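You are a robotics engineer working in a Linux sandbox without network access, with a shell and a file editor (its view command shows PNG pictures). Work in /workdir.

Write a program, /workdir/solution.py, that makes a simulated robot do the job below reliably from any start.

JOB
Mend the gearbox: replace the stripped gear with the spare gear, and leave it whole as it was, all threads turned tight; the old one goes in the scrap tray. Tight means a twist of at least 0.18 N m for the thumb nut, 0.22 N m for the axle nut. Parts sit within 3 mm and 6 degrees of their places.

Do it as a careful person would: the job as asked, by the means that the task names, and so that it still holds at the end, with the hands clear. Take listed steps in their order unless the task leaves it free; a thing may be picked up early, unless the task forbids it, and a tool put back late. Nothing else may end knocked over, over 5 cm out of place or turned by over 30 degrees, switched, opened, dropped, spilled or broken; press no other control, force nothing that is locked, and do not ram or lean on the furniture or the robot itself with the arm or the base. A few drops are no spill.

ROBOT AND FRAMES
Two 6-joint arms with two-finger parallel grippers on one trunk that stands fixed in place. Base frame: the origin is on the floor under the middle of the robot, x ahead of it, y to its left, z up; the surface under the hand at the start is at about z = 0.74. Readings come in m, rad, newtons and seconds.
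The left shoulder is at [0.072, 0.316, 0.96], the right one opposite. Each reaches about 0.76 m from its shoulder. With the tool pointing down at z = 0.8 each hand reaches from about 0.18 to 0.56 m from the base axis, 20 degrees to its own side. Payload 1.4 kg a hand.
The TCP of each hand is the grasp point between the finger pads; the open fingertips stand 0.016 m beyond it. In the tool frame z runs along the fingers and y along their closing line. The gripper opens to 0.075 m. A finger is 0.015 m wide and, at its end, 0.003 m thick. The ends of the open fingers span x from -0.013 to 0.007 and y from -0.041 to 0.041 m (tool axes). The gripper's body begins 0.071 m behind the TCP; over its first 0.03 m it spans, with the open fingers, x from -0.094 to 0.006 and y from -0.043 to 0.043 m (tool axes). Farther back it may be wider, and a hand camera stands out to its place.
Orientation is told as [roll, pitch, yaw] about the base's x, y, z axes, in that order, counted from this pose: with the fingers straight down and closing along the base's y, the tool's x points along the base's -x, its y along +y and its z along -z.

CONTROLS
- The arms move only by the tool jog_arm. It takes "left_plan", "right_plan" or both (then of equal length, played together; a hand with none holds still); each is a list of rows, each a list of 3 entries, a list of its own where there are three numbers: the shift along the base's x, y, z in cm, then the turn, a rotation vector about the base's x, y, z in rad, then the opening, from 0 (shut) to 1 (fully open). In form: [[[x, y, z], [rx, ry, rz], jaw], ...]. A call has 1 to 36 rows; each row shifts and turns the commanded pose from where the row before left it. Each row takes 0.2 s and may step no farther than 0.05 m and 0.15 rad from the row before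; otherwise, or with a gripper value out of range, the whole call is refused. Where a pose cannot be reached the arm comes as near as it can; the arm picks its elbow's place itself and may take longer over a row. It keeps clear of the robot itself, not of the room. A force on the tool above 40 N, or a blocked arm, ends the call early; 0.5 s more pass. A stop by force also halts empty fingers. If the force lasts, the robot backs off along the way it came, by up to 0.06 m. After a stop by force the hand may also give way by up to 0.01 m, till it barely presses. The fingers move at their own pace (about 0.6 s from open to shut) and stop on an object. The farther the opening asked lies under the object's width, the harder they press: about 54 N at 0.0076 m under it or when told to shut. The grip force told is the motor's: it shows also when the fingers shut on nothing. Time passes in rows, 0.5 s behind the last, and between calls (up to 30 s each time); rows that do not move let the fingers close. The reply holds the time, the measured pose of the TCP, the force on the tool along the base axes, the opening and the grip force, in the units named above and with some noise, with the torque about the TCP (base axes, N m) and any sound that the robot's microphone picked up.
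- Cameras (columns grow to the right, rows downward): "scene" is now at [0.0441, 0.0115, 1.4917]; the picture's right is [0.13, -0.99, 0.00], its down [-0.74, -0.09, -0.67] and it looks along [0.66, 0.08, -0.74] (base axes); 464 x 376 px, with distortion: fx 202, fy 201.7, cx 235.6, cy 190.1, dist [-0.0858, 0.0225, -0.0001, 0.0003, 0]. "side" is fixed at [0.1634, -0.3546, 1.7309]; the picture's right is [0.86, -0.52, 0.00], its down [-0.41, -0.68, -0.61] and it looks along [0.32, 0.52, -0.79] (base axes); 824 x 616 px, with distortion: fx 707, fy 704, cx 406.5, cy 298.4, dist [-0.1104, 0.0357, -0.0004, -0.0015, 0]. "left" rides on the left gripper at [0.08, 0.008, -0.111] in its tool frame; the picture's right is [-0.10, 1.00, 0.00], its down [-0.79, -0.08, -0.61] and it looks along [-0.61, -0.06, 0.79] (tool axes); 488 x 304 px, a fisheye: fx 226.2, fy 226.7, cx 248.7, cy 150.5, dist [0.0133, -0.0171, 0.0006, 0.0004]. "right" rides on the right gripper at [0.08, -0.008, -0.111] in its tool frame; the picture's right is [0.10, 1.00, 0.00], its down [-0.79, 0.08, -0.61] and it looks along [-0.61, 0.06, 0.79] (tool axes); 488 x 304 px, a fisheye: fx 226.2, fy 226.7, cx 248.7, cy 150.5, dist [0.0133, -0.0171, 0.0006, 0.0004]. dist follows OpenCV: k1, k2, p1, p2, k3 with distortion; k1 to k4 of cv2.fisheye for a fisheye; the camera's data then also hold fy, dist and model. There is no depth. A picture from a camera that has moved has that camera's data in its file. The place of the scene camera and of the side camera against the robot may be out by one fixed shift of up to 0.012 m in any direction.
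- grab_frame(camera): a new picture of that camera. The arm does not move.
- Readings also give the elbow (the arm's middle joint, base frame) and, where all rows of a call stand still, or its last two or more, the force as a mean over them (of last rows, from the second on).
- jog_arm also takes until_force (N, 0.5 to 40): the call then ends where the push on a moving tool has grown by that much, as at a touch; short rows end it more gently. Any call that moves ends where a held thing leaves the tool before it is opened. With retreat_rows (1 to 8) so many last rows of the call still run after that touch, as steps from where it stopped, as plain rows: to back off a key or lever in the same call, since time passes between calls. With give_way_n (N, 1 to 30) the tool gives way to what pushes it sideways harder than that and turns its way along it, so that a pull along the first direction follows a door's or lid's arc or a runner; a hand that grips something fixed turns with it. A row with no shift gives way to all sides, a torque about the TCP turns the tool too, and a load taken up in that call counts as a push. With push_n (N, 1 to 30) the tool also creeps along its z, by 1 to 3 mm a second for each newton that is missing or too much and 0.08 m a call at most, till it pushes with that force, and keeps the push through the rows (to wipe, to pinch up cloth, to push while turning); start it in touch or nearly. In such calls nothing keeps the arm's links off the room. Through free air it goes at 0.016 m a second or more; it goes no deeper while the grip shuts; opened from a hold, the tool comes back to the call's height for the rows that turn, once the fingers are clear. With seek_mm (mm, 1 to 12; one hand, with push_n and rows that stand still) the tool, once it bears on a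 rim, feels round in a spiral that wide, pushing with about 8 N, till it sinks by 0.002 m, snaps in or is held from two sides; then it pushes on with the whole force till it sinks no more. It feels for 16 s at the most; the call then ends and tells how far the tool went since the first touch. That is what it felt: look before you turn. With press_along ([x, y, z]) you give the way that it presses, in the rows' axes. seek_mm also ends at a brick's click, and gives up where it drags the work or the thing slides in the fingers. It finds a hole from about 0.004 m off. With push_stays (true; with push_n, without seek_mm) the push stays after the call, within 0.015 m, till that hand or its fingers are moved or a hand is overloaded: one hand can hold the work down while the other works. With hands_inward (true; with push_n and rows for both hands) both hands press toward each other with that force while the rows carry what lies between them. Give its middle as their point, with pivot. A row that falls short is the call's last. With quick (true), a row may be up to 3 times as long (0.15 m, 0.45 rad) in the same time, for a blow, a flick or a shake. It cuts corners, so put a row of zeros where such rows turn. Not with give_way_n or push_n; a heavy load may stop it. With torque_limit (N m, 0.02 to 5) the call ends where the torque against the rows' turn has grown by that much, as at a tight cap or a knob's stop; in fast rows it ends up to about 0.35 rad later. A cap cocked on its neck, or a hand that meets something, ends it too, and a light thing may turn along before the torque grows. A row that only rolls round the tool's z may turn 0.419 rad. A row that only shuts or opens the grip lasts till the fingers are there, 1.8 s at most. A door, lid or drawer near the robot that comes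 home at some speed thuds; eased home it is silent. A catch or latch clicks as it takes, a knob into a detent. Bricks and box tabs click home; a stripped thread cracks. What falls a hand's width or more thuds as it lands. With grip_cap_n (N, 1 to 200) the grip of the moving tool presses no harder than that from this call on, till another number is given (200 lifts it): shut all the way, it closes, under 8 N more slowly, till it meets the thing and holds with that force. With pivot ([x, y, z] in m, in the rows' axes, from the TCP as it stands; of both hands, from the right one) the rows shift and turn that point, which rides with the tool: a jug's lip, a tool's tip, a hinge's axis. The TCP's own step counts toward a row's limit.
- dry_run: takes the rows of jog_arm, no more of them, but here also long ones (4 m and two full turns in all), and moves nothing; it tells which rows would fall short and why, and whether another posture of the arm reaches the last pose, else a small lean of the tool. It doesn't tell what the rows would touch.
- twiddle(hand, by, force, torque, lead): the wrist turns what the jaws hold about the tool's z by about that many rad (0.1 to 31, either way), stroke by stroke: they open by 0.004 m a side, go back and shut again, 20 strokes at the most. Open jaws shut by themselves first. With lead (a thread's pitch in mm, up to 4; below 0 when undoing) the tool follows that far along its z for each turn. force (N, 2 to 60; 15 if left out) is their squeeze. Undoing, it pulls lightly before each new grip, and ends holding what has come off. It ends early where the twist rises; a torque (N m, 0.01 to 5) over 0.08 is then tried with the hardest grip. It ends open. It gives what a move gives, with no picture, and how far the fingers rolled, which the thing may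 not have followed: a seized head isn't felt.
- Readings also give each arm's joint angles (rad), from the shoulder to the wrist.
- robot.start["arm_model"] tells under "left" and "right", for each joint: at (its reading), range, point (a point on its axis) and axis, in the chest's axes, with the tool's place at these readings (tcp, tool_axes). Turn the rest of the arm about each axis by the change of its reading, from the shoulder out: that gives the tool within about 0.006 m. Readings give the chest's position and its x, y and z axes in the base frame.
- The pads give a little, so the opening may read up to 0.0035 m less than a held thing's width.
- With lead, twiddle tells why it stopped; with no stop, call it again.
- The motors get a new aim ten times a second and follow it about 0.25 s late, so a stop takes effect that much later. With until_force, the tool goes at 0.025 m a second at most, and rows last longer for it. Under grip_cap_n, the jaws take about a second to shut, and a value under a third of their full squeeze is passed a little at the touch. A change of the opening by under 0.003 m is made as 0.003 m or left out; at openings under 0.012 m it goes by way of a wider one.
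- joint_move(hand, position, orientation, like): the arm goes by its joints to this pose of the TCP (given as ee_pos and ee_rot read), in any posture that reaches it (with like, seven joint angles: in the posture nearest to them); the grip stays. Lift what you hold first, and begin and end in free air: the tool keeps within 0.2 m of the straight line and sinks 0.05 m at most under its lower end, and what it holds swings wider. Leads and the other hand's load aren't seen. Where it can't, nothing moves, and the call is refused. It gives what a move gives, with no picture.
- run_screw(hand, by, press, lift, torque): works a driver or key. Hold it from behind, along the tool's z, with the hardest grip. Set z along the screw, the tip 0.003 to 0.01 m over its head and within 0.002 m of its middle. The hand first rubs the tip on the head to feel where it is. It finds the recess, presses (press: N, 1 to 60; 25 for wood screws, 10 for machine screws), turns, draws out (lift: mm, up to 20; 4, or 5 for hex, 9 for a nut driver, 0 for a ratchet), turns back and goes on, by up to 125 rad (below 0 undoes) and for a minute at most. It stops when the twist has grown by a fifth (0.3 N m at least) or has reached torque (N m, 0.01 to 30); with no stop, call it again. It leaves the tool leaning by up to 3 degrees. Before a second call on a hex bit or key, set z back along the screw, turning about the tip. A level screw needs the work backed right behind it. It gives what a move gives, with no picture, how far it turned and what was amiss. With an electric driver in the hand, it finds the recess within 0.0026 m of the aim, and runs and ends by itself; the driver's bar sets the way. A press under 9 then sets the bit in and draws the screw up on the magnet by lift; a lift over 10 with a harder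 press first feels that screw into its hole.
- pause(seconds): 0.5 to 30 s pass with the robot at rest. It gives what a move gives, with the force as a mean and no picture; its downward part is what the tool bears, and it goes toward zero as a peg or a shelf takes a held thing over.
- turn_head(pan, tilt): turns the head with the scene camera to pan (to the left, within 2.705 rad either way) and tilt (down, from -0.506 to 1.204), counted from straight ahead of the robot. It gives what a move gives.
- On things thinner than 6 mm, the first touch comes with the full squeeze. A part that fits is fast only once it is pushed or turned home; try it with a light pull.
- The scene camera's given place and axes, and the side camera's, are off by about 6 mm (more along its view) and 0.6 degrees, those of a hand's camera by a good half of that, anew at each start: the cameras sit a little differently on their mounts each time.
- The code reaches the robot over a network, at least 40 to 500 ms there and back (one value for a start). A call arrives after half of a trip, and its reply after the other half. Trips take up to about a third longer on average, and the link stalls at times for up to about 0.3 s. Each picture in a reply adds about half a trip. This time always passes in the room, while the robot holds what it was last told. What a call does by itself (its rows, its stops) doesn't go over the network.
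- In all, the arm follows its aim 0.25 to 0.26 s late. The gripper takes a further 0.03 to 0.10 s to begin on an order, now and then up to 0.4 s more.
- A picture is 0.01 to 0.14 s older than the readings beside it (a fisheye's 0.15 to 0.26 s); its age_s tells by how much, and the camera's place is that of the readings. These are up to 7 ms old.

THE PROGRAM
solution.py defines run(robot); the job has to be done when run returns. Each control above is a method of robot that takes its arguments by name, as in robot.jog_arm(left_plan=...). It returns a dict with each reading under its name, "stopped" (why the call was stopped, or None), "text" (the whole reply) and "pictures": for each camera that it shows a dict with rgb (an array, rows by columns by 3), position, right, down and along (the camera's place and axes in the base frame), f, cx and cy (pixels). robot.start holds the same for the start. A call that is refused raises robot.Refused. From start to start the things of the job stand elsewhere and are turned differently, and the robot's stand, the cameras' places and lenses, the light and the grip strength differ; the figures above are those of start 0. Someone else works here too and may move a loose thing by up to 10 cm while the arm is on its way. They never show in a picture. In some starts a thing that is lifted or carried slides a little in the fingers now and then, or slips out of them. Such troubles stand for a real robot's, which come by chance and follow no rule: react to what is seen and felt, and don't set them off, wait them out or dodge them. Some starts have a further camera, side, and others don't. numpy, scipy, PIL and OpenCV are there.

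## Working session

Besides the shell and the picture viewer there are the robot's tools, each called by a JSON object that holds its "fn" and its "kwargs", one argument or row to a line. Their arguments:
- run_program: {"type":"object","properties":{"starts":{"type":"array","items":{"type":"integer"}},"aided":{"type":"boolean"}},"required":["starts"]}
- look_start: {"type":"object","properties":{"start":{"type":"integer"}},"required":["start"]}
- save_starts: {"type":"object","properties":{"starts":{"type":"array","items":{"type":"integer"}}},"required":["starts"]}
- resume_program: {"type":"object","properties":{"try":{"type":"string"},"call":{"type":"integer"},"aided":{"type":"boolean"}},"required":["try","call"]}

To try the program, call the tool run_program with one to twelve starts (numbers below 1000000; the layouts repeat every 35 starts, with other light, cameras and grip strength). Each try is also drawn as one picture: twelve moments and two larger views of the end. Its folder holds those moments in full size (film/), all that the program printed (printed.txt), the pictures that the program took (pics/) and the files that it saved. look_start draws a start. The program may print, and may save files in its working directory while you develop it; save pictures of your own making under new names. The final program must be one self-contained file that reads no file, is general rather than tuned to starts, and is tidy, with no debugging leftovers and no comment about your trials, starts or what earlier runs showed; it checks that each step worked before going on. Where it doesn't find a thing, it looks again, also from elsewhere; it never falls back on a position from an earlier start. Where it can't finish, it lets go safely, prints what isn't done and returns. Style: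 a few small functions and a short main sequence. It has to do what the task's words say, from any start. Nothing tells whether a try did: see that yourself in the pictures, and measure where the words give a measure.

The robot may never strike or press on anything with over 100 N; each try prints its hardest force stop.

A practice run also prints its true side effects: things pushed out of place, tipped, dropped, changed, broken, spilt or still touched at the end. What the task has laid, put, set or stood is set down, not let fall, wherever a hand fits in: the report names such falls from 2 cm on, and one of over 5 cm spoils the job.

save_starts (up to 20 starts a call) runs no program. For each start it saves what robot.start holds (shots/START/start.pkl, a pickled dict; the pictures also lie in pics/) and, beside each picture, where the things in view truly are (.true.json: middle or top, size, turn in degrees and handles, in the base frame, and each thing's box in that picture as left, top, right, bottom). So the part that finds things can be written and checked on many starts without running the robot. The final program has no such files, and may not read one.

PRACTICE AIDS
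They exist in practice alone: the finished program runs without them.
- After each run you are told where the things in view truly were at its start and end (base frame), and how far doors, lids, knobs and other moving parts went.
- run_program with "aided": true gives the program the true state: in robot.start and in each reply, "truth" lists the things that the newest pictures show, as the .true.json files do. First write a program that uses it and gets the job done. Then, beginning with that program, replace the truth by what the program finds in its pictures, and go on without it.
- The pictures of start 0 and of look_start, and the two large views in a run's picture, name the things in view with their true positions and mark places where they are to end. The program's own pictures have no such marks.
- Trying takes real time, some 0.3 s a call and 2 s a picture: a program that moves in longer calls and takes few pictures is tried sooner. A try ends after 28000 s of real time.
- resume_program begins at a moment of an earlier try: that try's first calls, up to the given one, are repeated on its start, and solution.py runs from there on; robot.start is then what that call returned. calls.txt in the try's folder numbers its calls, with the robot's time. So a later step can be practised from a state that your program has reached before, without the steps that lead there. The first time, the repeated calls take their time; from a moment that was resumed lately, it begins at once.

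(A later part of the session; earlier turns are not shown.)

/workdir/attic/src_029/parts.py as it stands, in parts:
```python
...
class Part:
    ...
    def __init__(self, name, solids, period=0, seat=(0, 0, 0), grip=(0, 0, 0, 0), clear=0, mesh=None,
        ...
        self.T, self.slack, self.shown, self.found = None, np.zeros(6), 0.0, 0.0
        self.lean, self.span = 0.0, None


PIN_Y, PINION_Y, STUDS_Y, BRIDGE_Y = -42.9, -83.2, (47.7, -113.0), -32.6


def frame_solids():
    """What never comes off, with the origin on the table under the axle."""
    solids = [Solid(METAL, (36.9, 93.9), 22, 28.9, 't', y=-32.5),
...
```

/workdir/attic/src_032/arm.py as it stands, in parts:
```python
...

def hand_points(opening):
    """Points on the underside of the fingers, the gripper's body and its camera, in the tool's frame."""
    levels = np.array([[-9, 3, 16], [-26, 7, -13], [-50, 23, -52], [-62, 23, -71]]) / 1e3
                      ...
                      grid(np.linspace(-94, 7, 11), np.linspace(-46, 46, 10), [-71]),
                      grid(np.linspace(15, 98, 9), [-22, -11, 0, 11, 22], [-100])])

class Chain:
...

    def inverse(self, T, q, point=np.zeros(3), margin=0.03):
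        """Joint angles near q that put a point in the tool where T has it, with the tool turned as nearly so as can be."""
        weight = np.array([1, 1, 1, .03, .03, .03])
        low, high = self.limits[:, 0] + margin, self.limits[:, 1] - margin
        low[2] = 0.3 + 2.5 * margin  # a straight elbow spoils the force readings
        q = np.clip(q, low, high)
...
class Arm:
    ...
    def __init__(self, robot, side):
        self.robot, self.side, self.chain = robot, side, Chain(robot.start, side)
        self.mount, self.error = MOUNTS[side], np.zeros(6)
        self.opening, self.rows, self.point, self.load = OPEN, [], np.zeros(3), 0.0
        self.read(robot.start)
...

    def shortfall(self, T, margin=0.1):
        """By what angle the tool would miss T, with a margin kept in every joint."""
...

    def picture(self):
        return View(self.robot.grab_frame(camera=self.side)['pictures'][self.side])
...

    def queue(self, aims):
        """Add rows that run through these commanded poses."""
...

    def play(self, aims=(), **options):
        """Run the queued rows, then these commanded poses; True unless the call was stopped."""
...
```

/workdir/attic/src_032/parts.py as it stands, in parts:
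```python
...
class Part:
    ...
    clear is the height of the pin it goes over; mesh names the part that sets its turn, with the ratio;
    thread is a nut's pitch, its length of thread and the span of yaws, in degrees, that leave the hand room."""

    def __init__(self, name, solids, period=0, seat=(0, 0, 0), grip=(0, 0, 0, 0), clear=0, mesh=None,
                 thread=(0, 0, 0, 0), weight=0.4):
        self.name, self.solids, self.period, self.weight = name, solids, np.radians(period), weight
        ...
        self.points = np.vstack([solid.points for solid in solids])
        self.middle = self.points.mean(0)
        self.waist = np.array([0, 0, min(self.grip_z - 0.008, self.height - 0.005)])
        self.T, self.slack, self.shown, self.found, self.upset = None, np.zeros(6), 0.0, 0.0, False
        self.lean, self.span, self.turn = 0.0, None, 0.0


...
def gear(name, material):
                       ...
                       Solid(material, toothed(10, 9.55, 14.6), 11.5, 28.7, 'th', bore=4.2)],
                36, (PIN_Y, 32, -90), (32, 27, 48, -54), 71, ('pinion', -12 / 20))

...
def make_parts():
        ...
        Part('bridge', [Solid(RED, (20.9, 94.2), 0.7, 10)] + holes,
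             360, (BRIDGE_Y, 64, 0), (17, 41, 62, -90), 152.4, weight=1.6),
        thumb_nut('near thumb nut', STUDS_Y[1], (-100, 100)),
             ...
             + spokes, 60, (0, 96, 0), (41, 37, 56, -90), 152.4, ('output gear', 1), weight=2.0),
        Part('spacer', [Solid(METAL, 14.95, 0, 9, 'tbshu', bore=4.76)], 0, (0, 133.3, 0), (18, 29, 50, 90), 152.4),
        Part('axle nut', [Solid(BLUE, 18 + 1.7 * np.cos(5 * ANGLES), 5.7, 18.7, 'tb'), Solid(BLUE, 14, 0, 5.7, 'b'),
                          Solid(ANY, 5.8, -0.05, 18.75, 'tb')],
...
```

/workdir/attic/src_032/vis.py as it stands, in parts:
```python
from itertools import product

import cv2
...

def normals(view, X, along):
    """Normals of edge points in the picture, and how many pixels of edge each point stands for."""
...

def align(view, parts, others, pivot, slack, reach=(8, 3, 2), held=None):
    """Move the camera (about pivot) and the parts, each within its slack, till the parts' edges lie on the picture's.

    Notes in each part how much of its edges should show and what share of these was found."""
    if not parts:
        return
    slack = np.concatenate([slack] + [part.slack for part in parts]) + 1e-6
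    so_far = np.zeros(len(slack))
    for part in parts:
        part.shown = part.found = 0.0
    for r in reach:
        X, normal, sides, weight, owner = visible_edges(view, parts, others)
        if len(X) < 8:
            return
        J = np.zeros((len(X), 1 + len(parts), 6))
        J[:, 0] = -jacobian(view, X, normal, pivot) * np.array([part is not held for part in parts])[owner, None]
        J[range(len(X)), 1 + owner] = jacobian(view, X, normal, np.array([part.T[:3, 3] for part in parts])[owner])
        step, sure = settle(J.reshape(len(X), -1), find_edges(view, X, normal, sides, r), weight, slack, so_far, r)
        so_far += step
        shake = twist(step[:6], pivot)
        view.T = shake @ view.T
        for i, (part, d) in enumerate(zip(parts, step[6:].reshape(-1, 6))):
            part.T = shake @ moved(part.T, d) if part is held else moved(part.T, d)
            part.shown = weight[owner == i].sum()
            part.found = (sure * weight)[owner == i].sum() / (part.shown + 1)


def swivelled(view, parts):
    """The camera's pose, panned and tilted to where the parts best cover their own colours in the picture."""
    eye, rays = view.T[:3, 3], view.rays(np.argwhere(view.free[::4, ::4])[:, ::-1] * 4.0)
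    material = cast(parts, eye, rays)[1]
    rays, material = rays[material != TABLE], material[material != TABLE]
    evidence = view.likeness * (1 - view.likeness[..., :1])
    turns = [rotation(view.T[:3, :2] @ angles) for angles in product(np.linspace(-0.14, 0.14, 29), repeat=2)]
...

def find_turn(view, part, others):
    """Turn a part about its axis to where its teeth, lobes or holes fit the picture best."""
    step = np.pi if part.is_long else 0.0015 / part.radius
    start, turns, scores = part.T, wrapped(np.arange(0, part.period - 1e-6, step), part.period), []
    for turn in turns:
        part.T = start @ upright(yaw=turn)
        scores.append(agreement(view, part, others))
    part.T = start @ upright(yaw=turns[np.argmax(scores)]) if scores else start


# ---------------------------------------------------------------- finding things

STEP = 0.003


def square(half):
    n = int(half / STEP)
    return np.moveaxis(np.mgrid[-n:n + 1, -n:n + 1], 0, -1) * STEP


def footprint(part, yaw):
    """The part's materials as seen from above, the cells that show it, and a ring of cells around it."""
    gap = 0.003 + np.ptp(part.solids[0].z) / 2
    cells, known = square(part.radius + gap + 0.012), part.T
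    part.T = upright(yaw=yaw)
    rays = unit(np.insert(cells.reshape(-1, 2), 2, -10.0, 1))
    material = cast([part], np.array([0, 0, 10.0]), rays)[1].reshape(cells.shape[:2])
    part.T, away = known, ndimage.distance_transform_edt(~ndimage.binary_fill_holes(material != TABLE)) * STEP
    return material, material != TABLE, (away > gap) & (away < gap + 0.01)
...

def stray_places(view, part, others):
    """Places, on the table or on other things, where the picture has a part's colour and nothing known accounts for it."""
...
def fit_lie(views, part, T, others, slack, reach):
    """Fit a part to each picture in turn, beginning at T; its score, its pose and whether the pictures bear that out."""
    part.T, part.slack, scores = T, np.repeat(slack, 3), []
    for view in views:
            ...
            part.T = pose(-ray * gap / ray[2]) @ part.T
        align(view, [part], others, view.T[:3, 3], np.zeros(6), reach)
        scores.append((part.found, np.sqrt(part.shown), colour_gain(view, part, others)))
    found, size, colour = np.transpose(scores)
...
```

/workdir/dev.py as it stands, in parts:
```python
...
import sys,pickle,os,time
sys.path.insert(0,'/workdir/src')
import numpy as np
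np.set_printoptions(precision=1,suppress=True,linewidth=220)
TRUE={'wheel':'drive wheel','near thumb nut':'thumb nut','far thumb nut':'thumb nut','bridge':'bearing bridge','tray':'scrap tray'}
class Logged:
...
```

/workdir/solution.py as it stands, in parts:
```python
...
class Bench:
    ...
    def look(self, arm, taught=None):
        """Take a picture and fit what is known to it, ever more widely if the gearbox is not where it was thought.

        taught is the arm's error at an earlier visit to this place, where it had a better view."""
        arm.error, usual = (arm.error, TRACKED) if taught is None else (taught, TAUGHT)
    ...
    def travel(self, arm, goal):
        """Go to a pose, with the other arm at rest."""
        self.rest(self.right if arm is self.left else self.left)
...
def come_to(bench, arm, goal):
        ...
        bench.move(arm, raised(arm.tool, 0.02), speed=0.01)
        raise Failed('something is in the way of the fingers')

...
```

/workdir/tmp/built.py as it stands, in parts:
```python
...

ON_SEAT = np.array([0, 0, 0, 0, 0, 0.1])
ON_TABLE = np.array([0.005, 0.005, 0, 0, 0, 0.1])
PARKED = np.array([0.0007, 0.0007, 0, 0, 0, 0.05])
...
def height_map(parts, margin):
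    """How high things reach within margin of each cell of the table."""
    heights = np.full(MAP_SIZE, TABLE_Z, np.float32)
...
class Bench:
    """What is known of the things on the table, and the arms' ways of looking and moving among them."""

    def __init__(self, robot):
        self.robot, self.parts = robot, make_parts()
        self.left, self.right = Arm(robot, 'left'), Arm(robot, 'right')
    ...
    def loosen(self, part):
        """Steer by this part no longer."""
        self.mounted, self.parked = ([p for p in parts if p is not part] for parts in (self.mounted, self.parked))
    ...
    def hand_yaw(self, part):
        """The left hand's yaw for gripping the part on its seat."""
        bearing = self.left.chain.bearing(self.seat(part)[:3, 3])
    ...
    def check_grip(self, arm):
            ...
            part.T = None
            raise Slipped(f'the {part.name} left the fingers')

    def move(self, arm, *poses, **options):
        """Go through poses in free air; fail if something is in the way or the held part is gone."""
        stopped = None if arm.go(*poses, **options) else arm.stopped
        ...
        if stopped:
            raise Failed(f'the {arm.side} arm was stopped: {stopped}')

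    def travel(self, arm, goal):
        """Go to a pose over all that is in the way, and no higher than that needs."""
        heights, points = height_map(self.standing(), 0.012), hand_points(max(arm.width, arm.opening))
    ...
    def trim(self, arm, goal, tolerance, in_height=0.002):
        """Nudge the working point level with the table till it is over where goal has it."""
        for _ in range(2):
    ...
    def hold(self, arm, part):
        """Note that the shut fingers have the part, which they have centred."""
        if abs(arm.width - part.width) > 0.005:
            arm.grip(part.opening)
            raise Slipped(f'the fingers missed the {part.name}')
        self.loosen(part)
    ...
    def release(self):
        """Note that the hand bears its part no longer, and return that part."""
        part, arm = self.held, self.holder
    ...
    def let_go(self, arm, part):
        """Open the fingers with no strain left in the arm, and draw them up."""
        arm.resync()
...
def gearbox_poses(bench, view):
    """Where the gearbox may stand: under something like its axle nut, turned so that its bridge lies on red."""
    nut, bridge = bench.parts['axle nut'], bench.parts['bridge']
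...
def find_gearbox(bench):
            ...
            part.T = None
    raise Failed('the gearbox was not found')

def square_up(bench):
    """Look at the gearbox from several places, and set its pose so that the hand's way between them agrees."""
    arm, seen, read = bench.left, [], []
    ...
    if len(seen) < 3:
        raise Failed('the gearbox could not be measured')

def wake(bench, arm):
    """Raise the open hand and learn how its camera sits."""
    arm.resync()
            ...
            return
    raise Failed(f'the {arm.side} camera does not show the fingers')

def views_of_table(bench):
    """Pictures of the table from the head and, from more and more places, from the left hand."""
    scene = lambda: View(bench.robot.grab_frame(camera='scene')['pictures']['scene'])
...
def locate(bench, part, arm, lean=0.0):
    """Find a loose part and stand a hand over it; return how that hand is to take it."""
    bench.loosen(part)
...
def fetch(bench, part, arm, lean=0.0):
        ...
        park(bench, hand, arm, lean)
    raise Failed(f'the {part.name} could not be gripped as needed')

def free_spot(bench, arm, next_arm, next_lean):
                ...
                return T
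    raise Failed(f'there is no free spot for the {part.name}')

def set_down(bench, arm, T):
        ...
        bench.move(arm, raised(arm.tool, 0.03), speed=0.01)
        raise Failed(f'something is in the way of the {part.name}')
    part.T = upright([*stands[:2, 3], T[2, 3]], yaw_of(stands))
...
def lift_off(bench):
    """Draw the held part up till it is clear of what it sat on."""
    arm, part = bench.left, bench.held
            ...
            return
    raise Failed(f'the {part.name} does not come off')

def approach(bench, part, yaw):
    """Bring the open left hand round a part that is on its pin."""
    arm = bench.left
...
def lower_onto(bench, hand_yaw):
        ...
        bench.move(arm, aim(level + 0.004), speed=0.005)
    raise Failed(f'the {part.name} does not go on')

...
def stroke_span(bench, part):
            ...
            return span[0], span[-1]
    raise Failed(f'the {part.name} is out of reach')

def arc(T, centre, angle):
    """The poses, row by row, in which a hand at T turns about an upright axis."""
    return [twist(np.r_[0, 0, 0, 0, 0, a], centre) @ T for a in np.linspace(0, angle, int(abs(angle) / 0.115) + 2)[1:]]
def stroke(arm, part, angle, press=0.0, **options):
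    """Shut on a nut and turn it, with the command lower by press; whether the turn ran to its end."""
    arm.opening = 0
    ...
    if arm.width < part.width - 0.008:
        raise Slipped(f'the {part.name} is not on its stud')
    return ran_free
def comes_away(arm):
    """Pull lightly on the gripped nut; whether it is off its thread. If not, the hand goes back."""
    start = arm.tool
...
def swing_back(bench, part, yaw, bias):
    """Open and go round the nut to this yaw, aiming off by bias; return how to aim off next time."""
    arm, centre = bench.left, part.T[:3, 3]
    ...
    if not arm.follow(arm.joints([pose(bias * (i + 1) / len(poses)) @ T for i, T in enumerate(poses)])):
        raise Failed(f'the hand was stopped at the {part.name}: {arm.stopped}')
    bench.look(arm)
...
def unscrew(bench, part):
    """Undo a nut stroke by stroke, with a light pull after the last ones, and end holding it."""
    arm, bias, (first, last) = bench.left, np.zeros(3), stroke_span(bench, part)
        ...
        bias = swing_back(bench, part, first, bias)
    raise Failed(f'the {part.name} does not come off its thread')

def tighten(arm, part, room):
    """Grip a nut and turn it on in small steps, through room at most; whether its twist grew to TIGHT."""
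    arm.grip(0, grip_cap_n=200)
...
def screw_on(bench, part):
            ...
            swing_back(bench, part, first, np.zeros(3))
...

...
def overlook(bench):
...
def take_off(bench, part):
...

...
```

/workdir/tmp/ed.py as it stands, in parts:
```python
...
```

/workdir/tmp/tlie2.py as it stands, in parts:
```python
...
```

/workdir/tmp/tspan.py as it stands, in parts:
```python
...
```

```bash
cd /workdir/tmp; cat > e1.py <<'E'
from ed import *
between('src/vis.py','def align(','def swivelled','''def align(view, parts, others, pivot, slack, reach=(8, 3, 2), held=None):
    """Move the camera (about pivot) and the parts, each within its slack, till the parts' edges lie on the picture's.

    held moves with the camera. Notes in each part how much of its edges should show and what share was found."""
    if not parts:
        return
    slack = np.concatenate([slack] + [part.slack for part in parts]) + 1e-6
    so_far = np.zeros(len(slack))
    for part in parts:
        part.shown = part.found = 0.0
    for r in reach:
        X, normal, sides, weight, owner = visible_edges(view, parts, others + [held] * bool(held))
        if len(X) < 8:
            return
        J = np.zeros((len(X), 1 + len(parts), 6))
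        J[:, 0] = -jacobian(view, X, normal, pivot)
        J[range(len(X)), 1 + owner] = jacobian(view, X, normal, np.array([part.T[:3, 3] for part in parts])[owner])
        step, sure = settle(J.reshape(len(X), -1), find_edges(view, X, normal, sides, r), weight, slack, so_far, r)
        so_far += step
        for thing in [view] + [held] * bool(held):
            thing.T = twist(step[:6], pivot) @ thing.T
        for i, (part, d) in enumerate(zip(parts, step[6:].reshape(-1, 6))):
            part.T, part.shown = moved(part.T, d), weight[owner == i].sum()
            part.found = (sure * weight)[owner == i].sum() / (part.shown + 1)


def lay_on(view, part, others, slack, reach=(8, 3, 2)):
    """Fit one part to a picture whose camera is placed already."""
    part.slack = slack
    align(view, [part], others, view.T[:3, 3], np.zeros(6), reach)


''')
between('src/vis.py','def find_turn(','# ---------------------------------------------------------------- finding things','''def find_turn(view, part, others):
    """Turn a part about its axis to where its teeth, lobes or holes fit the picture clearly better, if anywhere."""
    step = np.pi if part.is_long else 0.0015 / part.radius
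    start, turns, scores = part.T, wrapped(np.arange(0, part.period - 1e-6, step), part.period), []
    for turn in turns:
        part.T = start @ upright(yaw=turn)
        scores.append(agreement(view, part, others) - 0.03 * (abs(turn) > 0.1))
    part.T = start @ upright(yaw=turns[np.argmax(scores)]) if scores else start


def examine(view, part, guesses, others, slack):
    """Fit a part from the best of some guesses at its pose, the first being the likeliest; whether it shows."""
    fits = []
    for guess in guesses:
        part.T = guess
        lay_on(view, part, others, slack)
        strain = np.sum(((part.T - guess)[:3, 3] / (slack[:3] + 1e-4)) ** 2)
        fits.append((part.found - 0.02 * strain - 0.05 * bool(fits), part.T))
        if fits[-1][0] > 0.55 and strain < 2:
            break
    part.T = max(fits, key=lambda fit: fit[0])[1]
    if not part.is_long:
        find_turn(view, part, others)
    lay_on(view, part, others, slack / 2, (3, 2))
    return part.found > SEEN and part.shown > 15


''')
edit('src/vis.py',[('''def normals(view''','''SEEN = 0.4  # the share of its edges from which on a thing counts as seen


def normals(view'''),
('''    part.T, part.slack, scores = T, np.repeat(slack, 3), []''','''    part.T, scores = T, []'''),
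('''        align(view, [part], others, view.T[:3, 3], np.zeros(6), reach)
        scores''','''        lay_on(view, part, others, np.repeat(slack, 3), reach)
        scores'''),
('''def stray_places(''','''def is_bare(view, X, others):
    """Whether the picture shows plain table under the points X, as far as the known things let it be seen."""
    under = view.project(X * [1, 1, 0] + [0, 0, TABLE_Z])
    region = cv2.fillPoly(np.zeros_like(view.free), [cv2.convexHull(np.round(under).astype(np.int32))], 1)
    odd = cv2.dilate(region, np.ones((13, 13))) * view.free * (view.likeness[..., TABLE] < 0.3)
    rows, columns = np.nonzero(odd)
    odd[rows, columns] = np.isinf(cast(others, view.T[:3, 3], view.rays(np.c_[columns, rows].astype(float)))[0])
    return ndimage.binary_opening(odd, np.ones((7, 7))).sum() < 100


def stray_places('''),
('''from itertools import product
''','''from collections import namedtuple
from copy import copy
from itertools import islice, product
''')])
edit('src/parts.py',[('''    thread is a nut's pitch, its length of thread and the span of yaws, in degrees, that leave the hand room."""
''','''    thread is a nut's pitch, its length of thread and the span of yaws, in degrees, that leave the hand room.
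    waists are where else it can be held: height, width, and the angle of the closing line to its faces."""
'''),
('''                 thread=(0, 0, 0, 0), weight=0.4):''','''                 thread=(0, 0, 0, 0), weight=0.4, reversible=False, waists=()):'''),
('''        self.middle = self.points.mean(0)
        self.waist = np.array([0, 0, min(self.grip_z - 0.008, self.height - 0.005)])
''','''        self.middle, self.reversible = self.points.mean(0), reversible
        self.hull = self.points[::len(self.points) // 500 + 1]
        self.waists = [(min(self.grip_z - 0.008, self.height - 0.005), self.width, 0), *waists,
                       (self.height / 2, self.height, np.pi / 2)]
'''),
('''        self.lean, self.span, self.turn = 0.0, None, 0.0
''','''        self.lean, self.span = 0.0, None

    def stand_in(self, T):
        """A copy of the part, at another pose."""
        twin = copy(self)
        twin.T = T
        return twin
'''),
("71, ('pinion', -12 / 20))","71, ('pinion', -12 / 20), waists=[(0.007, 0.053, 0)])"),
("152.4, weight=1.6),","152.4, weight=1.6, reversible=True),"),
("""        Part('spacer', [Solid(METAL, 14.95, 0, 9, 'tbshu', bore=4.76)], 0, (0, 133.3, 0), (18, 29, 50, 90), 152.4),""",
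"""        Part('spacer', [Solid(METAL, 14.95, 0, 9, 'tbshu', bore=4.76)],
             0, (0, 133.3, 0), (18, 29, 50, 90), 152.4, reversible=True),""")])
edit('src/arm.py',[
('''    """Points on the underside of the fingers, the gripper's body and its camera, in the tool's frame."""''',
 '''    """Points on the fingers, the gripper's body and its camera, in the tool's frame."""'''),
('''                      grid(np.linspace(15, 98, 9)''','''                      grid([-94, 7], [-46, 0, 46], np.linspace(-220, -100, 5)),
                      grid(np.linspace(15, 98, 9)'''),
('''    def inverse(self, T, q, point=np.zeros(3), margin=0.03):
        """Joint angles near q that put a point in the tool where T has it, with the tool turned as nearly so as can be."""''',
'''    def inverse(self, T, q, point=np.zeros(3), margin=0.03, elbow=0.375):
        """Joint angles near q that put a point in the tool where T has it, the tool turned as nearly so as can be."""'''),
('''        low[2] = 0.3 + 2.5 * margin  # a straight elbow spoils the force readings''','''        low[2] = elbow  # a straight elbow spoils the aim and the force readings'''),
])
between('src/arm.py','    def shortfall(','    def picture','''    def shortfall(self, T, easily):
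        """By how much the tool would miss T, with more or less of a margin kept in every joint."""
        T, bearing = self.as_read(T), self.chain.bearing(T[:3, 3])
        guess = np.array([-bearing, 0.7, 1.4, 1.0, 1.57, wrapped(yaw_of(T) - bearing)])
        q = self.chain.inverse(T, guess, np.zeros(3), *((0.1, 0.75) if easily else (0.05, 0.55)))
        return norm(difference(T, self.chain.forward(q)[0]))

    def way(self, goal):
        """Place, yaw and lean of the tool at close steps on a straight way to goal, the hand turning by its front."""
        a, b = (np.r_[T[:3, 3], yaw_of(T), lean_of(T)] for T in (self.tool, goal))
        for end in (a, b):
            end[3] = self.chain.bearing(end) + wrapped(end[3] - self.chain.bearing(end))
        return np.linspace(a, b, 2 + int(max(norm(b[:2] - a[:2]) / 0.01, norm(b[3:] - a[3:]) / 0.08)))

    def meets_robot(self, goal):
        """Whether the robot itself would keep the tool from coming down to goal."""
        way = self.way(raised(goal, 0.05))
        poses = [hand_pose(w[:3], *w[3:]) for w in way[[len(way) // 2, -1]]] + [goal]
        aims = [self.aim] + [self.as_read(T) for T in poses]
        rows = [self.row(difference(b, a)) for a, b in zip(aims, aims[1:])]
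        return f' {len(rows)} (' in self.robot.dry_run(**{self.side + '_plan': rows})['text']

''')
between('src/arm.py','    def queue(','    def play','''    def row(self, d):
        return [np.round(d[:3] * 100, 7).tolist(), np.round(d[3:], 7).tolist(), float(self.opening / OPEN)]

    def queue(self, aims):
        """Add rows that run through these commanded poses."""
        for T in aims:
            d = difference(T, self.aim)
            n = int(max(norm(d[:3]) / 0.045, norm(d[3:]) / 0.145)) + 1
            self.rows += [self.row(d / n)] * n
            self.aim = T

''')
E
python3 e1.py; cd ..; cat runs/031*/printed.txt | head -30 | cut -c1-420; python3 - <<'E'
import sys;sys.path.insert(0,'src')
from parts import *
for p in make_parts().values(): print(p.name,len(p.points),len(p.hull),p.hull[:,2].min(),p.waists)
E
```

```text
['stopped', 'text', 'left hand would fall short', 'pictures'] "left hand would fall short: row 1, 2 (row 1: the arm would meet the robot's body; short by 0.107 m and 0.89 rad; no clear posture reaches the last pose from here)"
['stopped', 'text', 'left hand would fall short', 'pictures'] "left hand would fall short: row 1, 2 (row 1: the arm would meet the robot's body; short by 0.048 m and 0.401 rad; no clear posture reaches the last pose from here; it does with the tool turned by [0.105, 0.489, -0.14] rad about the base axes)"
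['stopped', 'text', 'left hand would fall short', 'pictures'] "left hand would fall short: row 1, 2 (row 1: the arm would meet the robot's body; short by 0.006 m and 0.017 rad; another posture of the arm reaches the last pose)"
['stopped', 'text', 'every row is in reach', 'pictures'] 'every row is in reach'
['stopped', 'text', 'left hand would fall short', 'pictures'] 'left hand would fall short: row 1 (row 1: joint 4 at its end (1 is at the shoulder); short by 0.009 m and 0.035 rad; another posture of the arm reaches the last pose)'
['stopped', 'text', 'left hand would fall short', 'pictures'] 'left hand would fall short: row 1, 2 (row 1: joint 4 at its end (1 is at the shoulder); short by 0.032 m and 0.105 rad; no clear posture reaches the last pose from here; it does with the tool turned by [-0.035, -0.244, -0.105] rad about the base axes)'
frame 14707 491 0.0 [(np.float64(-0.008), np.float64(0.0), 0), (np.float64(0.0762), np.float64(0.1524), 1.5707963267948966)]
pinion 767 384 0.0 [(np.float64(-0.008), np.float64(0.0), 0), (np.float64(0.0062), np.float64(0.0124), 1.5707963267948966)]
stripped gear 1953 489 0.0 [(np.float64(0.0237), np.float64(0.027), 0), (0.007, 0.053, 0), (np.float64(0.01435), np.float64(0.0287), 1.5707963267948966)]
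spare gear 1953 489 0.0 [(np.float64(0.0237), np.float64(0.027), 0), (0.007, 0.053, 0), (np.float64(0.01435), np.float64(0.0287), 1.5707963267948966)]
output gear 2718 453 0.0 [(np.float64(0.036), np.float64(0.0245), 0), (np.float64(0.038549999999999994), np.float64(0.07709999999999999), 1.5707963267948966)]
bridge 6476 499 0.0007 [(np.float64(0.00505), np.float64(0.041), 0), (np.float64(0.005025), np.float64(0.01005), 1.5707963267948966)]
near thumb nut 669 335 0.0 [(np.float64(0.009999999999999998), np.float64(0.025), 0), (np.float64(0.0075), np.float64(0.015), 1.5707963267948966)]
far thumb nut 669 335 0.0 [(np.float64(0.009999999999999998), np.float64(0.025), 0), (np.float64(0.0075), np.float64(0.015), 1.5707963267948966)]
wheel 8600 478 0.0 [(np.float64(0.03155), np.float64(0.037), 0), (np.float64(0.018275), np.float64(0.03655), 1.5707963267948966)]
spacer 306 306 0.0 [(np.float64(0.003999999999999999), np.float64(0.029), 0), (np.float64(0.0045), np.float64(0.009), 1.5707963267948966)]
axle nut 1140 380 -5e-05 [(np.float64(0.011), np.float64(0.036), 0), (np.float64(0.009375), np.float64(0.01875), 1.5707963267948966)]
tray 5767 481 0.0 [(np.float64(-0.008), np.float64(0.0), 0), (np.float64(0.014), np.float64(0.028), 1.5707963267948966)]
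```

```bash
cd /workdir; cat > src/bench.py <<'E'
from arm import *


# ---------------------------------------------------------------- the bench: what stands where, and getting about

# how far a pose may be out, in shift and turn
ON_TABLE = np.array([0.005, 0.005, 0, 0, 0, 0.1])
PARKED = np.array([0.0007, 0.0007, 0, 0, 0, 0.02])
ON_PIN = np.array([0.0007, 0.0007, 0.003, 0.02, 0.02, 0.03])
IN_HAND = np.array([0.0015, 0.002, 0, 0.03, 0.03, 0.05])
TAUGHT = np.array([0.0015, 0.0015, 0.001, 0.006, 0.006, 0.006])
TRACKED, ADRIFT = np.repeat([0.003, 0.015], 3), np.repeat([0.01, 0.06], 3)
NEAR, WIDE = (8, 3, 2), (22, 10, 4, 2)
PAD = np.array([0, 0, 0.008])
CELL, MAP_CORNER, MAP_SIZE = 0.002, np.array([0.0, -0.7]), np.array([500, 750])
EMPTY = 0.004


def grasp_pose(part, p, yaw, lean=0.0):
    return hand_pose(p + [0, 0, part.grip_z - PAD[2]], yaw, lean) @ pose(-PAD)


def cells(X):
    return tuple(np.clip(np.round((X[:, :2] - MAP_CORNER) / CELL).astype(int), 0, MAP_SIZE - 1).T)


def height_map(parts, margin):
    """How high things reach within margin of each cell of the table."""
    heights = np.full(MAP_SIZE, TABLE_Z, np.float32)
    for part in parts:
        X = apply(part.T, part.points).astype(np.float32)
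        np.maximum.at(heights, cells(X), X[:, 2])
    return cv2.dilate(heights, cv2.getStructuringElement(cv2.MORPH_ELLIPSE, (2 * round(margin / CELL) + 1,) * 2))


def lift_needed(heights, tool, opening):
    """How much higher a hand has to be to clear everything: its fingertips barely, its body well."""
    points = hand_points(opening)
    X = apply(tool, points)
    return max(0, (heights[cells(X)] + np.clip(0.004 - 0.15 * points[:, 2], 0, 0.014) - X[:, 2]).max())


class Bench:
    """What is known of the things on the table, and the arms' ways of looking and moving among them.

    The hands steer by the mounted and the parked parts. reserved holds stand-ins for parts that are yet to be parked,
    taken those for spots that proved not to be free, and barred the poses that a hand could not get to."""

    def __init__(self, robot):
        self.robot, self.parts = robot, make_parts()
        self.left, self.right = self.arms = Arm(robot, 'left'), Arm(robot, 'right')
        self.frame, self.mounted, self.parked = self.parts['frame'], [], []
        self.held = self.holder = self.in_hand = None
        self.taught, self.reserved, self.taken, self.barred = {}, {}, [], []

    def standing(self, *without):
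        return [part for part in self.parts.values() if part.T is not None and part not in (self.held, *without)]

    def loosen(self, part):
        """Steer by this part no longer."""
        self.mounted, self.parked = ([p for p in parts if p is not part] for parts in (self.mounted, self.parked))

    def seat(self, part):
        return self.frame.T @ part.seat

    def hand_yaw(self, part):
        """The left hand's yaw for gripping the part on its seat."""
        bearing = self.left.chain.bearing(self.seat(part)[:3, 3])
        return bearing + np.clip(wrapped(yaw_of(self.frame.T) + part.hand_yaw - bearing), -1.85, 1.75)

    def has_room(self, arm, tool, opening, heights, easily=True):
        """Whether a hand can get to this pose: clear of things, the robot, and the table's far side and left end."""
        x, y, z = apply(tool, hand_points(opening)).T
        axle = self.frame.T[:3, 3]
        inside = (x > np.where(z < 0.815, 0.18, 0.11)) & (x < max(axle[0] + 0.1, tool[0, 3] + 0.05))
        return (np.all(inside & (y < axle[1] + 0.275)) and lift_needed(heights, tool, opening) < 0.004
                and all(norm((T - tool)[:2, 3]) > 0.025 or norm(difference(T, tool)[3:]) > 0.35 for T in self.barred)
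                and arm.shortfall(tool, easily) < 0.01 and arm.shortfall(raised(tool, 0.04), False) < 0.03
                and not ((x.min() < 0.2 or tool[1, 3] * arm.sign < 0) and arm.meets_robot(tool)))

    def fit(self, view, arm, part=None, slack=TRACKED, reach=NEAR):
        """Correct the arm's pose, and that of one loose part, from a picture of that arm's."""
        fitted = self.mounted + self.parked + [part] * bool(part)
        for p in fitted:
            p.slack = ON_TABLE if p is part else PARKED * (p in self.parked)
        if self.held:
            self.held.T = arm.tool @ self.in_hand
        view.T = arm.tool @ arm.mount
        align(view, fitted, self.standing(*fitted), arm.tool[:3, 3], slack, reach, self.held)
        arm.correct(view.T @ inv(arm.mount))

    def gearbox_found(self):
        shown = sum(part.shown for part in self.mounted)
        return sum(part.found * part.shown for part in self.mounted) / shown if shown > 60 else None

    def belief(self, arm):
        return arm.error, {part: part.T for part in self.standing()}

    def believe(self, arm, belief):
        arm.error, poses = belief
        for part, T in poses.items():
            part.T = T

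    def look(self, arm, taught=None):
        """Take a picture and fit what is known to it, ever more widely if the gearbox is not where it was thought.

        taught is the arm's error at an earlier visit to this place, where it had a better view."""
        arm.error, usual = (arm.error, TRACKED) if taught is None else (taught, TAUGHT)
        view, before = arm.view(), self.belief(arm)
        best, to_beat = before, SEEN
        for attempt, (slack, reach) in enumerate(((usual, NEAR), (ADRIFT, WIDE), (ADRIFT, NEAR))):
            if attempt == 2:
                arm.correct(swivelled(view, self.standing()) @ inv(arm.mount))
            self.fit(view, arm, None, slack, reach)
            found = self.gearbox_found() or float(attempt == 0)
            if found > to_beat:
                best, to_beat = self.belief(arm), found + 0.08
            self.believe(arm, best if to_beat > 0.6 or attempt == 2 else before)
            view.T = arm.tool @ arm.mount
            if to_beat > 0.6:
                break
        return view

    def overview(self):
        return View(self.robot.grab_frame(camera='scene')['pictures']['scene'])

    def check_hold(self, arm, taught=None):
        """See how the held part sits in the fingers, in which it may have turned or slid; return the picture."""
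        part, view = self.held, self.look(arm, taught)
        others = [p.stand_in(inv(arm.tool) @ p.T) for p in self.standing()]
        guesses = [raised(self.in_hand, 0.0025 * k) for k in (0, 1, 2, 3, 4, 5, 6, -1, -2)]
        view.T = arm.mount
        examine(view, part, guesses, others, IN_HAND)
        self.in_hand = part.T if part.found > 0.3 else self.in_hand
        view.T, part.T, arm.point = arm.tool @ arm.mount, arm.tool @ self.in_hand, self.in_hand[:3, 3]
        return view

    def check_grip(self, arm):
        if arm is self.holder and arm.width < EMPTY:
            part = self.release()
            X = apply(arm.tool @ self.in_hand, part.middle[None])
            part.T, part.upset = upright([*X[0, :2], height_map(self.standing(part), 0.004)[cells(X)][0]]), True
            raise Failed(f'the {part.name} left the fingers')

    def move(self, arm, *poses, **options):
        """Go through poses in free air; fail if something is in the way or the held part is gone."""
        stopped = None if arm.go(*poses, **options) else arm.stopped
        if stopped:
            arm.resync()
        self.check_grip(arm)
        if stopped:
            self.barred.append(poses[-1])
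            raise Failed(f'the {arm.side} arm was stopped: {stopped}')

    def travel(self, arm, goal):
        """Go to a pose, with the other arm at rest."""
        self.rest(self.right if arm is self.left else self.left)
        self.carry(arm, goal)

    def carry(self, arm, goal):
        """Go to a pose over all that is in the way, and no higher than that needs."""
        heights, points = height_map(self.standing(), 0.012), hand_points(max(arm.width, arm.opening))
        if arm is self.holder:
            points = np.vstack([points, apply(self.in_hand, self.held.hull)])
        way = arm.way(goal)
        start, end = way[[0, -1], 2]
        X = [apply(hand_pose(w[:3], *w[3:]), points) for w in way]
        need = way[:, 2] + 0.02 + [(heights[cells(x)] - x[:, 2]).max() for x in X]
        need = np.maximum(need, max(min(start, end), 0 if arm is self.holder or len(way) < 5 else TABLE_Z + 0.105))
        need[0], need[-1] = max(need[0], start), max(need[-1], end)
        need = ndimage.maximum_filter1d(need, 7)
        way[:, 2] = np.minimum(np.maximum.accumulate(need), np.maximum.accumulate(need[::-1])[::-1])
        across = [hand_pose(w[:3], *w[3:]) for w in way]
        if way[0, 2] > start + 0.004:
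            self.move(arm, across[0], speed=0.015)
        self.move(arm, *across)
        if way[-1, 2] > end + 0.004:
            self.move(arm, goal, speed=0.012)
        arm.resync()
        self.check_grip(arm)

    def rest(self, arm):
        goal = hand_pose([0.3, 0.316 * arm.sign, 0.95], 0)
        if norm((goal - arm.tool)[:3, 3]) > 0.03:
            self.carry(arm, goal)

    def trim(self, arm, goal, tolerance, in_height=0.002):
        """Nudge the working point level with the table till it is over where goal has it."""
        for _ in range(2):
            off = apply(goal, arm.point) - apply(arm.tool, arm.point)
            if abs(off[2]) > in_height or norm(off[:2]) > 0.004:
                self.move(arm, goal, speed=0.006)
            elif norm(off[:2]) > tolerance:
                arm.nudge(off)

    def hold(self, arm, part):
        """Note that the shut fingers have the part, which they have centred."""
        self.loosen(part)
        self.held, self.holder, self.in_hand = part, arm, inv(arm.tool) @ part.T
        self.in_hand[1, 3] -= apply(self.in_hand, np.array([0, 0, part.waists[0][0]]))[1]
        arm.point, arm.load = self.in_hand[:3, 3], part.weight

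    def release(self):
        """Note that the hand bears its part no longer, and return that part."""
        part, arm = self.held, self.holder
        self.held, self.holder, arm.point, arm.load = None, None, np.zeros(3), 0.0
        return part

    def let_go(self, arm):
        """Open the fingers with no strain left in the arm, and draw them up."""
        arm.resync()
        arm.grip(min(arm.width + 0.018, OPEN))
        if self.held:
            self.release()
        self.move(arm, raised(arm.tool, 0.028), speed=0.01)
E
cd tmp; python3 - <<'E'
from ed import *
edit('src/arm.py',[('''        self.mount, self.error = MOUNTS[side], np.zeros(6)
''','''        self.mount, self.error, self.sign = MOUNTS[side], np.zeros(6), 1 if side == 'left' else -1
'''),
('''def hand_points(opening):''','''@lru_cache(16)
def hand_points(opening):''')])
edit('src/vis.py',[('from copy import copy\n','from copy import copy\nfrom functools import lru_cache\n')])
E
```

```text
(no output)
```

```bash
cd /workdir; cat > src/job.py <<'E'
from bench import *


# ---------------------------------------------------------------- finding the things

class Lost(Failed):
    """A loose part is not to be found, or can't be gripped where it lies."""


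def wake(bench, arm):
    """Raise the open hand and learn how its camera sits."""
    arm.resync()
    bench.move(arm, raised(arm.tool, 0.97 - arm.tool[2, 3]))
    for y, yaw in ((0.2, -0.9), (0.12, -1.4), (0.3, -0.3)):
        bench.move(arm, hand_pose([0.28, y * arm.sign, 0.97], yaw * arm.sign))
        if arm.calibrate() > SEEN:
            return
    raise Failed(f'the {arm.side} camera does not show the fingers')


def gearbox_poses(bench, view):
    """Where the gearbox may stand: under something like its axle nut, turned so that its bridge lies on red."""
    nut, bridge = bench.parts['axle nut'], bench.parts['bridge']
    level = np.array([0, 0, nut.seat[2, 3]])
    end = apply(bridge.seat, np.array([[x, y, 0.01] for x in (-0.015, 0.015) for y in np.linspace(-0.09, -0.03, 7)]))
    for _, T in likely_poses(view, nut, np.array([0.5, view.T[1, 3], TABLE_Z]) + level, 0.25, [], ANY):
        poses = [upright(T[:3, 3] - level, yaw) for yaw in np.radians(np.arange(0, 360, 3))]
        red = [view.likeness[view.pixels(view.project(apply(G, end)))][:, RED].mean() for G in poses]
        yield poses[np.argmax(ndimage.gaussian_filter1d(red, 2, mode='wrap'))]


def find_gearbox(bench):
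    arm, whole = bench.left, [part for part in bench.parts.values() if part.name not in ('spare gear', 'tray')]
    for y in (0.26, 0.1, 0.34):
        bench.travel(arm, hand_pose([0.41, y, 0.99], 0, 0.35))
        view = arm.view()
        for T in list(gearbox_poses(bench, view)):
            bench.mounted, arm.error = whole, np.zeros(6)
            for part in whole:
                part.T = T @ part.seat
            bench.fit(view, arm, None, ADRIFT, WIDE)
            if (bench.gearbox_found() or 0) > SEEN:
                return
        bench.mounted, arm.error = [], np.zeros(6)
        for part in whole:
            part.T = None
    raise Failed('the gearbox was not found')


def square_up(bench):
    """Look at the gearbox from several places, and set its pose so that the hand's way between them agrees."""
    arm, seen, read = bench.left, [], []
    for offset in ([-0.04, -0.05, 0.2], [-0.04, 0.05, 0.2], [-0.04, -0.05, 0.2], [-0.04, -0.16, 0.2]):
        bench.travel(arm, hand_pose(bench.frame.T[:3, 3] + offset, 0, 0.15))
        view = arm.view()
        bench.fit(view, arm, None, ADRIFT, WIDE)
        for part in (bench.parts['wheel'], bench.parts['axle nut']):
            examine(view, part, [part.T], bench.standing(part), ON_SEAT)
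        bench.fit(view, arm)
        if (bench.gearbox_found() or 0) > SEEN:
            seen.append(apply(inv(bench.frame.T), arm.tool[:3, 3])[:2] @ [1, 1j])
            read.append(arm.reading[:2, 3] @ [1, 1j])
        if len(seen) > 1:
            yaw = np.angle(np.vdot(np.array(seen) - np.mean(seen), np.array(read) - np.mean(read)))
            origin = np.mean(read) - np.mean(seen) * np.exp(1j * yaw)
            change = upright([origin.real, origin.imag, TABLE_Z], yaw) @ inv(bench.frame.T)
            arm.correct(change @ arm.tool)
            for part in bench.mounted:
                part.T = change @ part.T
    if len(seen) < 3:
        raise Failed('the gearbox could not be measured')


def views_of_table(bench):
    """Pictures of the table from the head and, from more and more places, from the left hand."""
    yield bench.overview()
    if not bench.held:
        bench.left.opening = OPEN
        for x, y, yaw in ((-0.02, 0, 0), (0.03, -0.08, 1.5), (-0.12, -0.15, -0.5), (-0.18, -0.1, 0), (-0.15, 0.05, 0.8),
                          (0.03, 0.08, -1.5), (-0.17, 0.08, -1.6)):
            bench.travel(bench.left, hand_pose(bench.frame.T[:3, 3] + [x, y, 0.22], yaw, 0.15))
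            yield bench.look(bench.left)
            yield bench.overview()
    for pan in (0.4, -0.4, 0.0):
        bench.robot.turn_head(pan=pan, tilt=1.0)
        yield bench.overview()


def upright_poses(bench, part):
    """Poses in which a loose thing may stand on the table: the last one known, then what ever more pictures suggest."""
    if part.T is not None and not part.upset:
        yield part.T
    part.T = None
    for view in views_of_table(bench):
        for score, T in likely_poses(view, part, np.array([0.5, 0.18, TABLE_Z]), 0.52, bench.standing()):
            if score > 0.35:
                part.upset = False
                yield T
                part.T = None


def vantages(bench, part, p):
    """Arms and poses from which a part at p can be seen closely."""
    heights = height_map(bench.standing(), 0.012)
    for arm, lean, off in product(bench.arms, (0.15, -0.3, 0.6, 0.85), (0.7, -0.7, 1.5, -1.5, 0)):
        tool = hand_pose(p, arm.chain.bearing(p) + off, lean) @ pose([0, 0, -0.045 - part.height / 2])
        tool = raised(tool, lift_needed(heights, tool, OPEN) + 0.012)
        if bench.has_room(arm, tool, OPEN, heights, False):
            yield arm, tool


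def inspect(bench, part, p):
    """Look closely at a place from two sides; whether the part lies there, and if so note how."""
    part.T, views = None, []
    for arm, tool in list(islice(vantages(bench, part, p), 2)):
        arm.opening = OPEN
        bench.travel(arm, tool)
        views.append(bench.look(arm))
    T = find_lie(views, part, p, bench.standing())
    if T is not None and part.reversible and T[2, 2] < 0:
        T = T @ pose([0, 0, part.height], rotation([0, np.pi, 0]))
    part.upset = T is None or T[2, 2] < 0.97 or T[2, 3] > TABLE_Z + 0.006
    part.T = T if part.upset else upright([*T[:2, 3], TABLE_Z], yaw_of(T))
    return T is not None


def stray_poses(bench, part):
    """Poses of a part that may lie in any way: where it was last known, then where most pictures have its colour."""
    if part.T is not None and inspect(bench, part, apply(part.T, part.middle)):
        yield part.T
    part.T = None
    votes = [(p, 1 if view.fisheye else 0.2) for view in views_of_table(bench)
             for p in stray_places(view, part, bench.standing()) if 0.17 < p[0] < 0.72]
    for _ in range(8):
        if votes:
            best = max(votes, key=lambda vote: sum(weight for p, weight in votes if norm(p - vote[0]) < 0.03))[0]
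            votes = [vote for vote in votes if norm(vote[0] - best) > 0.04]
            if inspect(bench, part, best):
                yield part.T


def sight(bench, arm, part, reach=NEAR):
    """Whether a picture from where the hand is shows the loose thing, where it was thought to be or near there."""
    view, guess = bench.look(arm), part.T
    error, slack = arm.error, TRACKED if arm is bench.left else ADRIFT
    near_by = [] if part.upset else likely_poses(view, part, guess[:3, 3], 0.12, bench.standing(part))
    for part.T in [guess] + [T for _, T in near_by]:
        arm.error = error
        bench.fit(view, arm, part, slack, reach)
        find_turn(view, part, bench.standing(part))
        arm.error = error
        bench.fit(view, arm, part, slack)
        if part.found > SEEN - 0.1 * part.upset and part.shown > 15:
            return True
    arm.error, part.T = error, guess
    return False


# ---------------------------------------------------------------- taking from the table

Grasp = namedtuple('Grasp', 'arm tool width opening as_wished')
LEANS = np.radians([-37, 47])  # as far as the hand can lean near the table


def grasp_yaw(bench, arm, lean, part, T, heights, easily=True):
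    """The handiest yaw, if any, for gripping a part that stands at T in the way it has to be held on its seat."""
    bearing, period = arm.chain.bearing(T[:3, 3]), part.period or 0.25
    first = wrapped(yaw_of(T) + bench.hand_yaw(part) - yaw_of(bench.seat(part)) - bearing, period)
    for off in sorted(first + period * np.arange(-8, 9), key=abs):
        tool = grasp_pose(part, T[:3, 3], bearing + off, lean)
        if abs(off) < 2 and bench.has_room(arm, tool, part.opening, heights, easily):
            return bearing + off


def ways_round(bench, part):
    """Cost, arm, tool pose and width of the grips on a part that lies in any way; the cheap ones can set it upright."""
    axis = part.T[:3, 1 if part.is_long else 2]
    yaws, leans = np.arctan2(axis[1], axis[0]) + np.arange(24) * np.pi / 12, np.r_[np.linspace(*LEANS, 10), 0.9]
    for (rank, (z, width, angle)), arm, yaw, lean in product(enumerate(part.waists), bench.arms, yaws, leans):
        tool = hand_pose(apply(part.T, np.array([0, 0, z])), yaw, lean) @ pose(-PAD)
        off = abs(wrapped(yaw - arm.chain.bearing(tool[:3, 3])))
        askew = np.arcsin(min(1, abs(tool[:3, 1] @ axis)))
        if off < 2 and abs(askew - angle) < 0.3:
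            upright_at = lean_of(inv(part.T) @ tool)
            tilt_left = abs(upright_at - np.clip(upright_at, *LEANS)) + 2 * askew
            awkward = 0.2 * abs(lean) + 0.1 * abs(upright_at) + 0.05 * off + 0.2 * rank + 0.3 * (arm is bench.right)
            yield tilt_left + awkward, arm, tool, width


def makeshift(bench, part):
    """The best grasp that a part allows as it lies, or None."""
    choices = sorted(ways_round(bench, part), key=lambda way: way[0])
    for margin, easily in ((0.006, True), (0.004, False)):
        heights = np.maximum(height_map(bench.standing(part), margin), height_map([part], 0.004))
        for _, arm, tool, width in choices:
            opening, waist = min(width + 0.018, OPEN), apply(tool, PAD)
            tool = raised(tool, lift_needed(heights, tool, opening))
            if (apply(tool, hand_points(opening))[:, 2].min() < waist[2] - 0.002
                    and bench.has_room(arm, tool, opening, heights, easily)):
                return Grasp(arm, tool, width, opening, False)


def choose_grasp(bench, part, arm, lean):
    """The grasp with this arm and lean if the part can be had so, else a makeshift."""
    yaw = None if part.upset else grasp_yaw(bench, arm, lean, part, part.T, height_map(bench.standing(part), 0.006))
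    if yaw is None:
        return makeshift(bench, part)
    return Grasp(arm, grasp_pose(part, part.T[:3, 3], yaw, lean), part.width, part.opening, True)


def hover_over(bench, part, arm, lean):
    """Stand a hand over a loose part and see it there; the grasp for it, or None."""
    for _ in range(3):
        grasp, guess = choose_grasp(bench, part, arm, lean), part.T
        if grasp is None:
            return None
        grasp.arm.opening, top = grasp.opening, apply(guess, part.hull)[:, 2].max()
        bench.travel(grasp.arm, raised(grasp.tool, max(0.035, top + 0.028 - grasp.tool[2, 3])))
        if not sight(bench, grasp.arm, part):
            return None
        shift, turn = np.split(difference(part.T, guess), 2)
        if norm(shift) < 0.006 and (part.upset or norm(turn) < 0.15):
            follow = pose(shift) if part.upset else part.T @ inv(guess)
            return grasp._replace(tool=follow @ grasp.tool)


def locate(bench, part, arm, lean):
    """Find a loose part and stand a hand over it; return how that hand is to take it."""
    bench.loosen(part)
    for search in (stray_poses, upright_poses) if part.upset else (upright_poses, stray_poses):
        for part.T in search(bench, part):
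            grasp = hover_over(bench, part, arm, lean)
            if grasp:
                return grasp
    part.T, part.upset = None, True
    raise Lost(f'the {part.name} is nowhere to be had')


def come_to(bench, arm, goal):
    bench.move(arm, goal, speed=0.006)
    bench.trim(arm, goal, 0.0015)
    if arm.tool[2, 3] > goal[2, 3] + 0.006:
        bench.barred.append(goal)
        bench.move(arm, raised(arm.tool, 0.02), speed=0.01)
        raise Failed('something is in the way of the fingers')


def take(bench, arm, part, width):
    opening = arm.opening
    arm.grip(0, grip_cap_n=200)
    if abs(arm.width - width) > 0.006:
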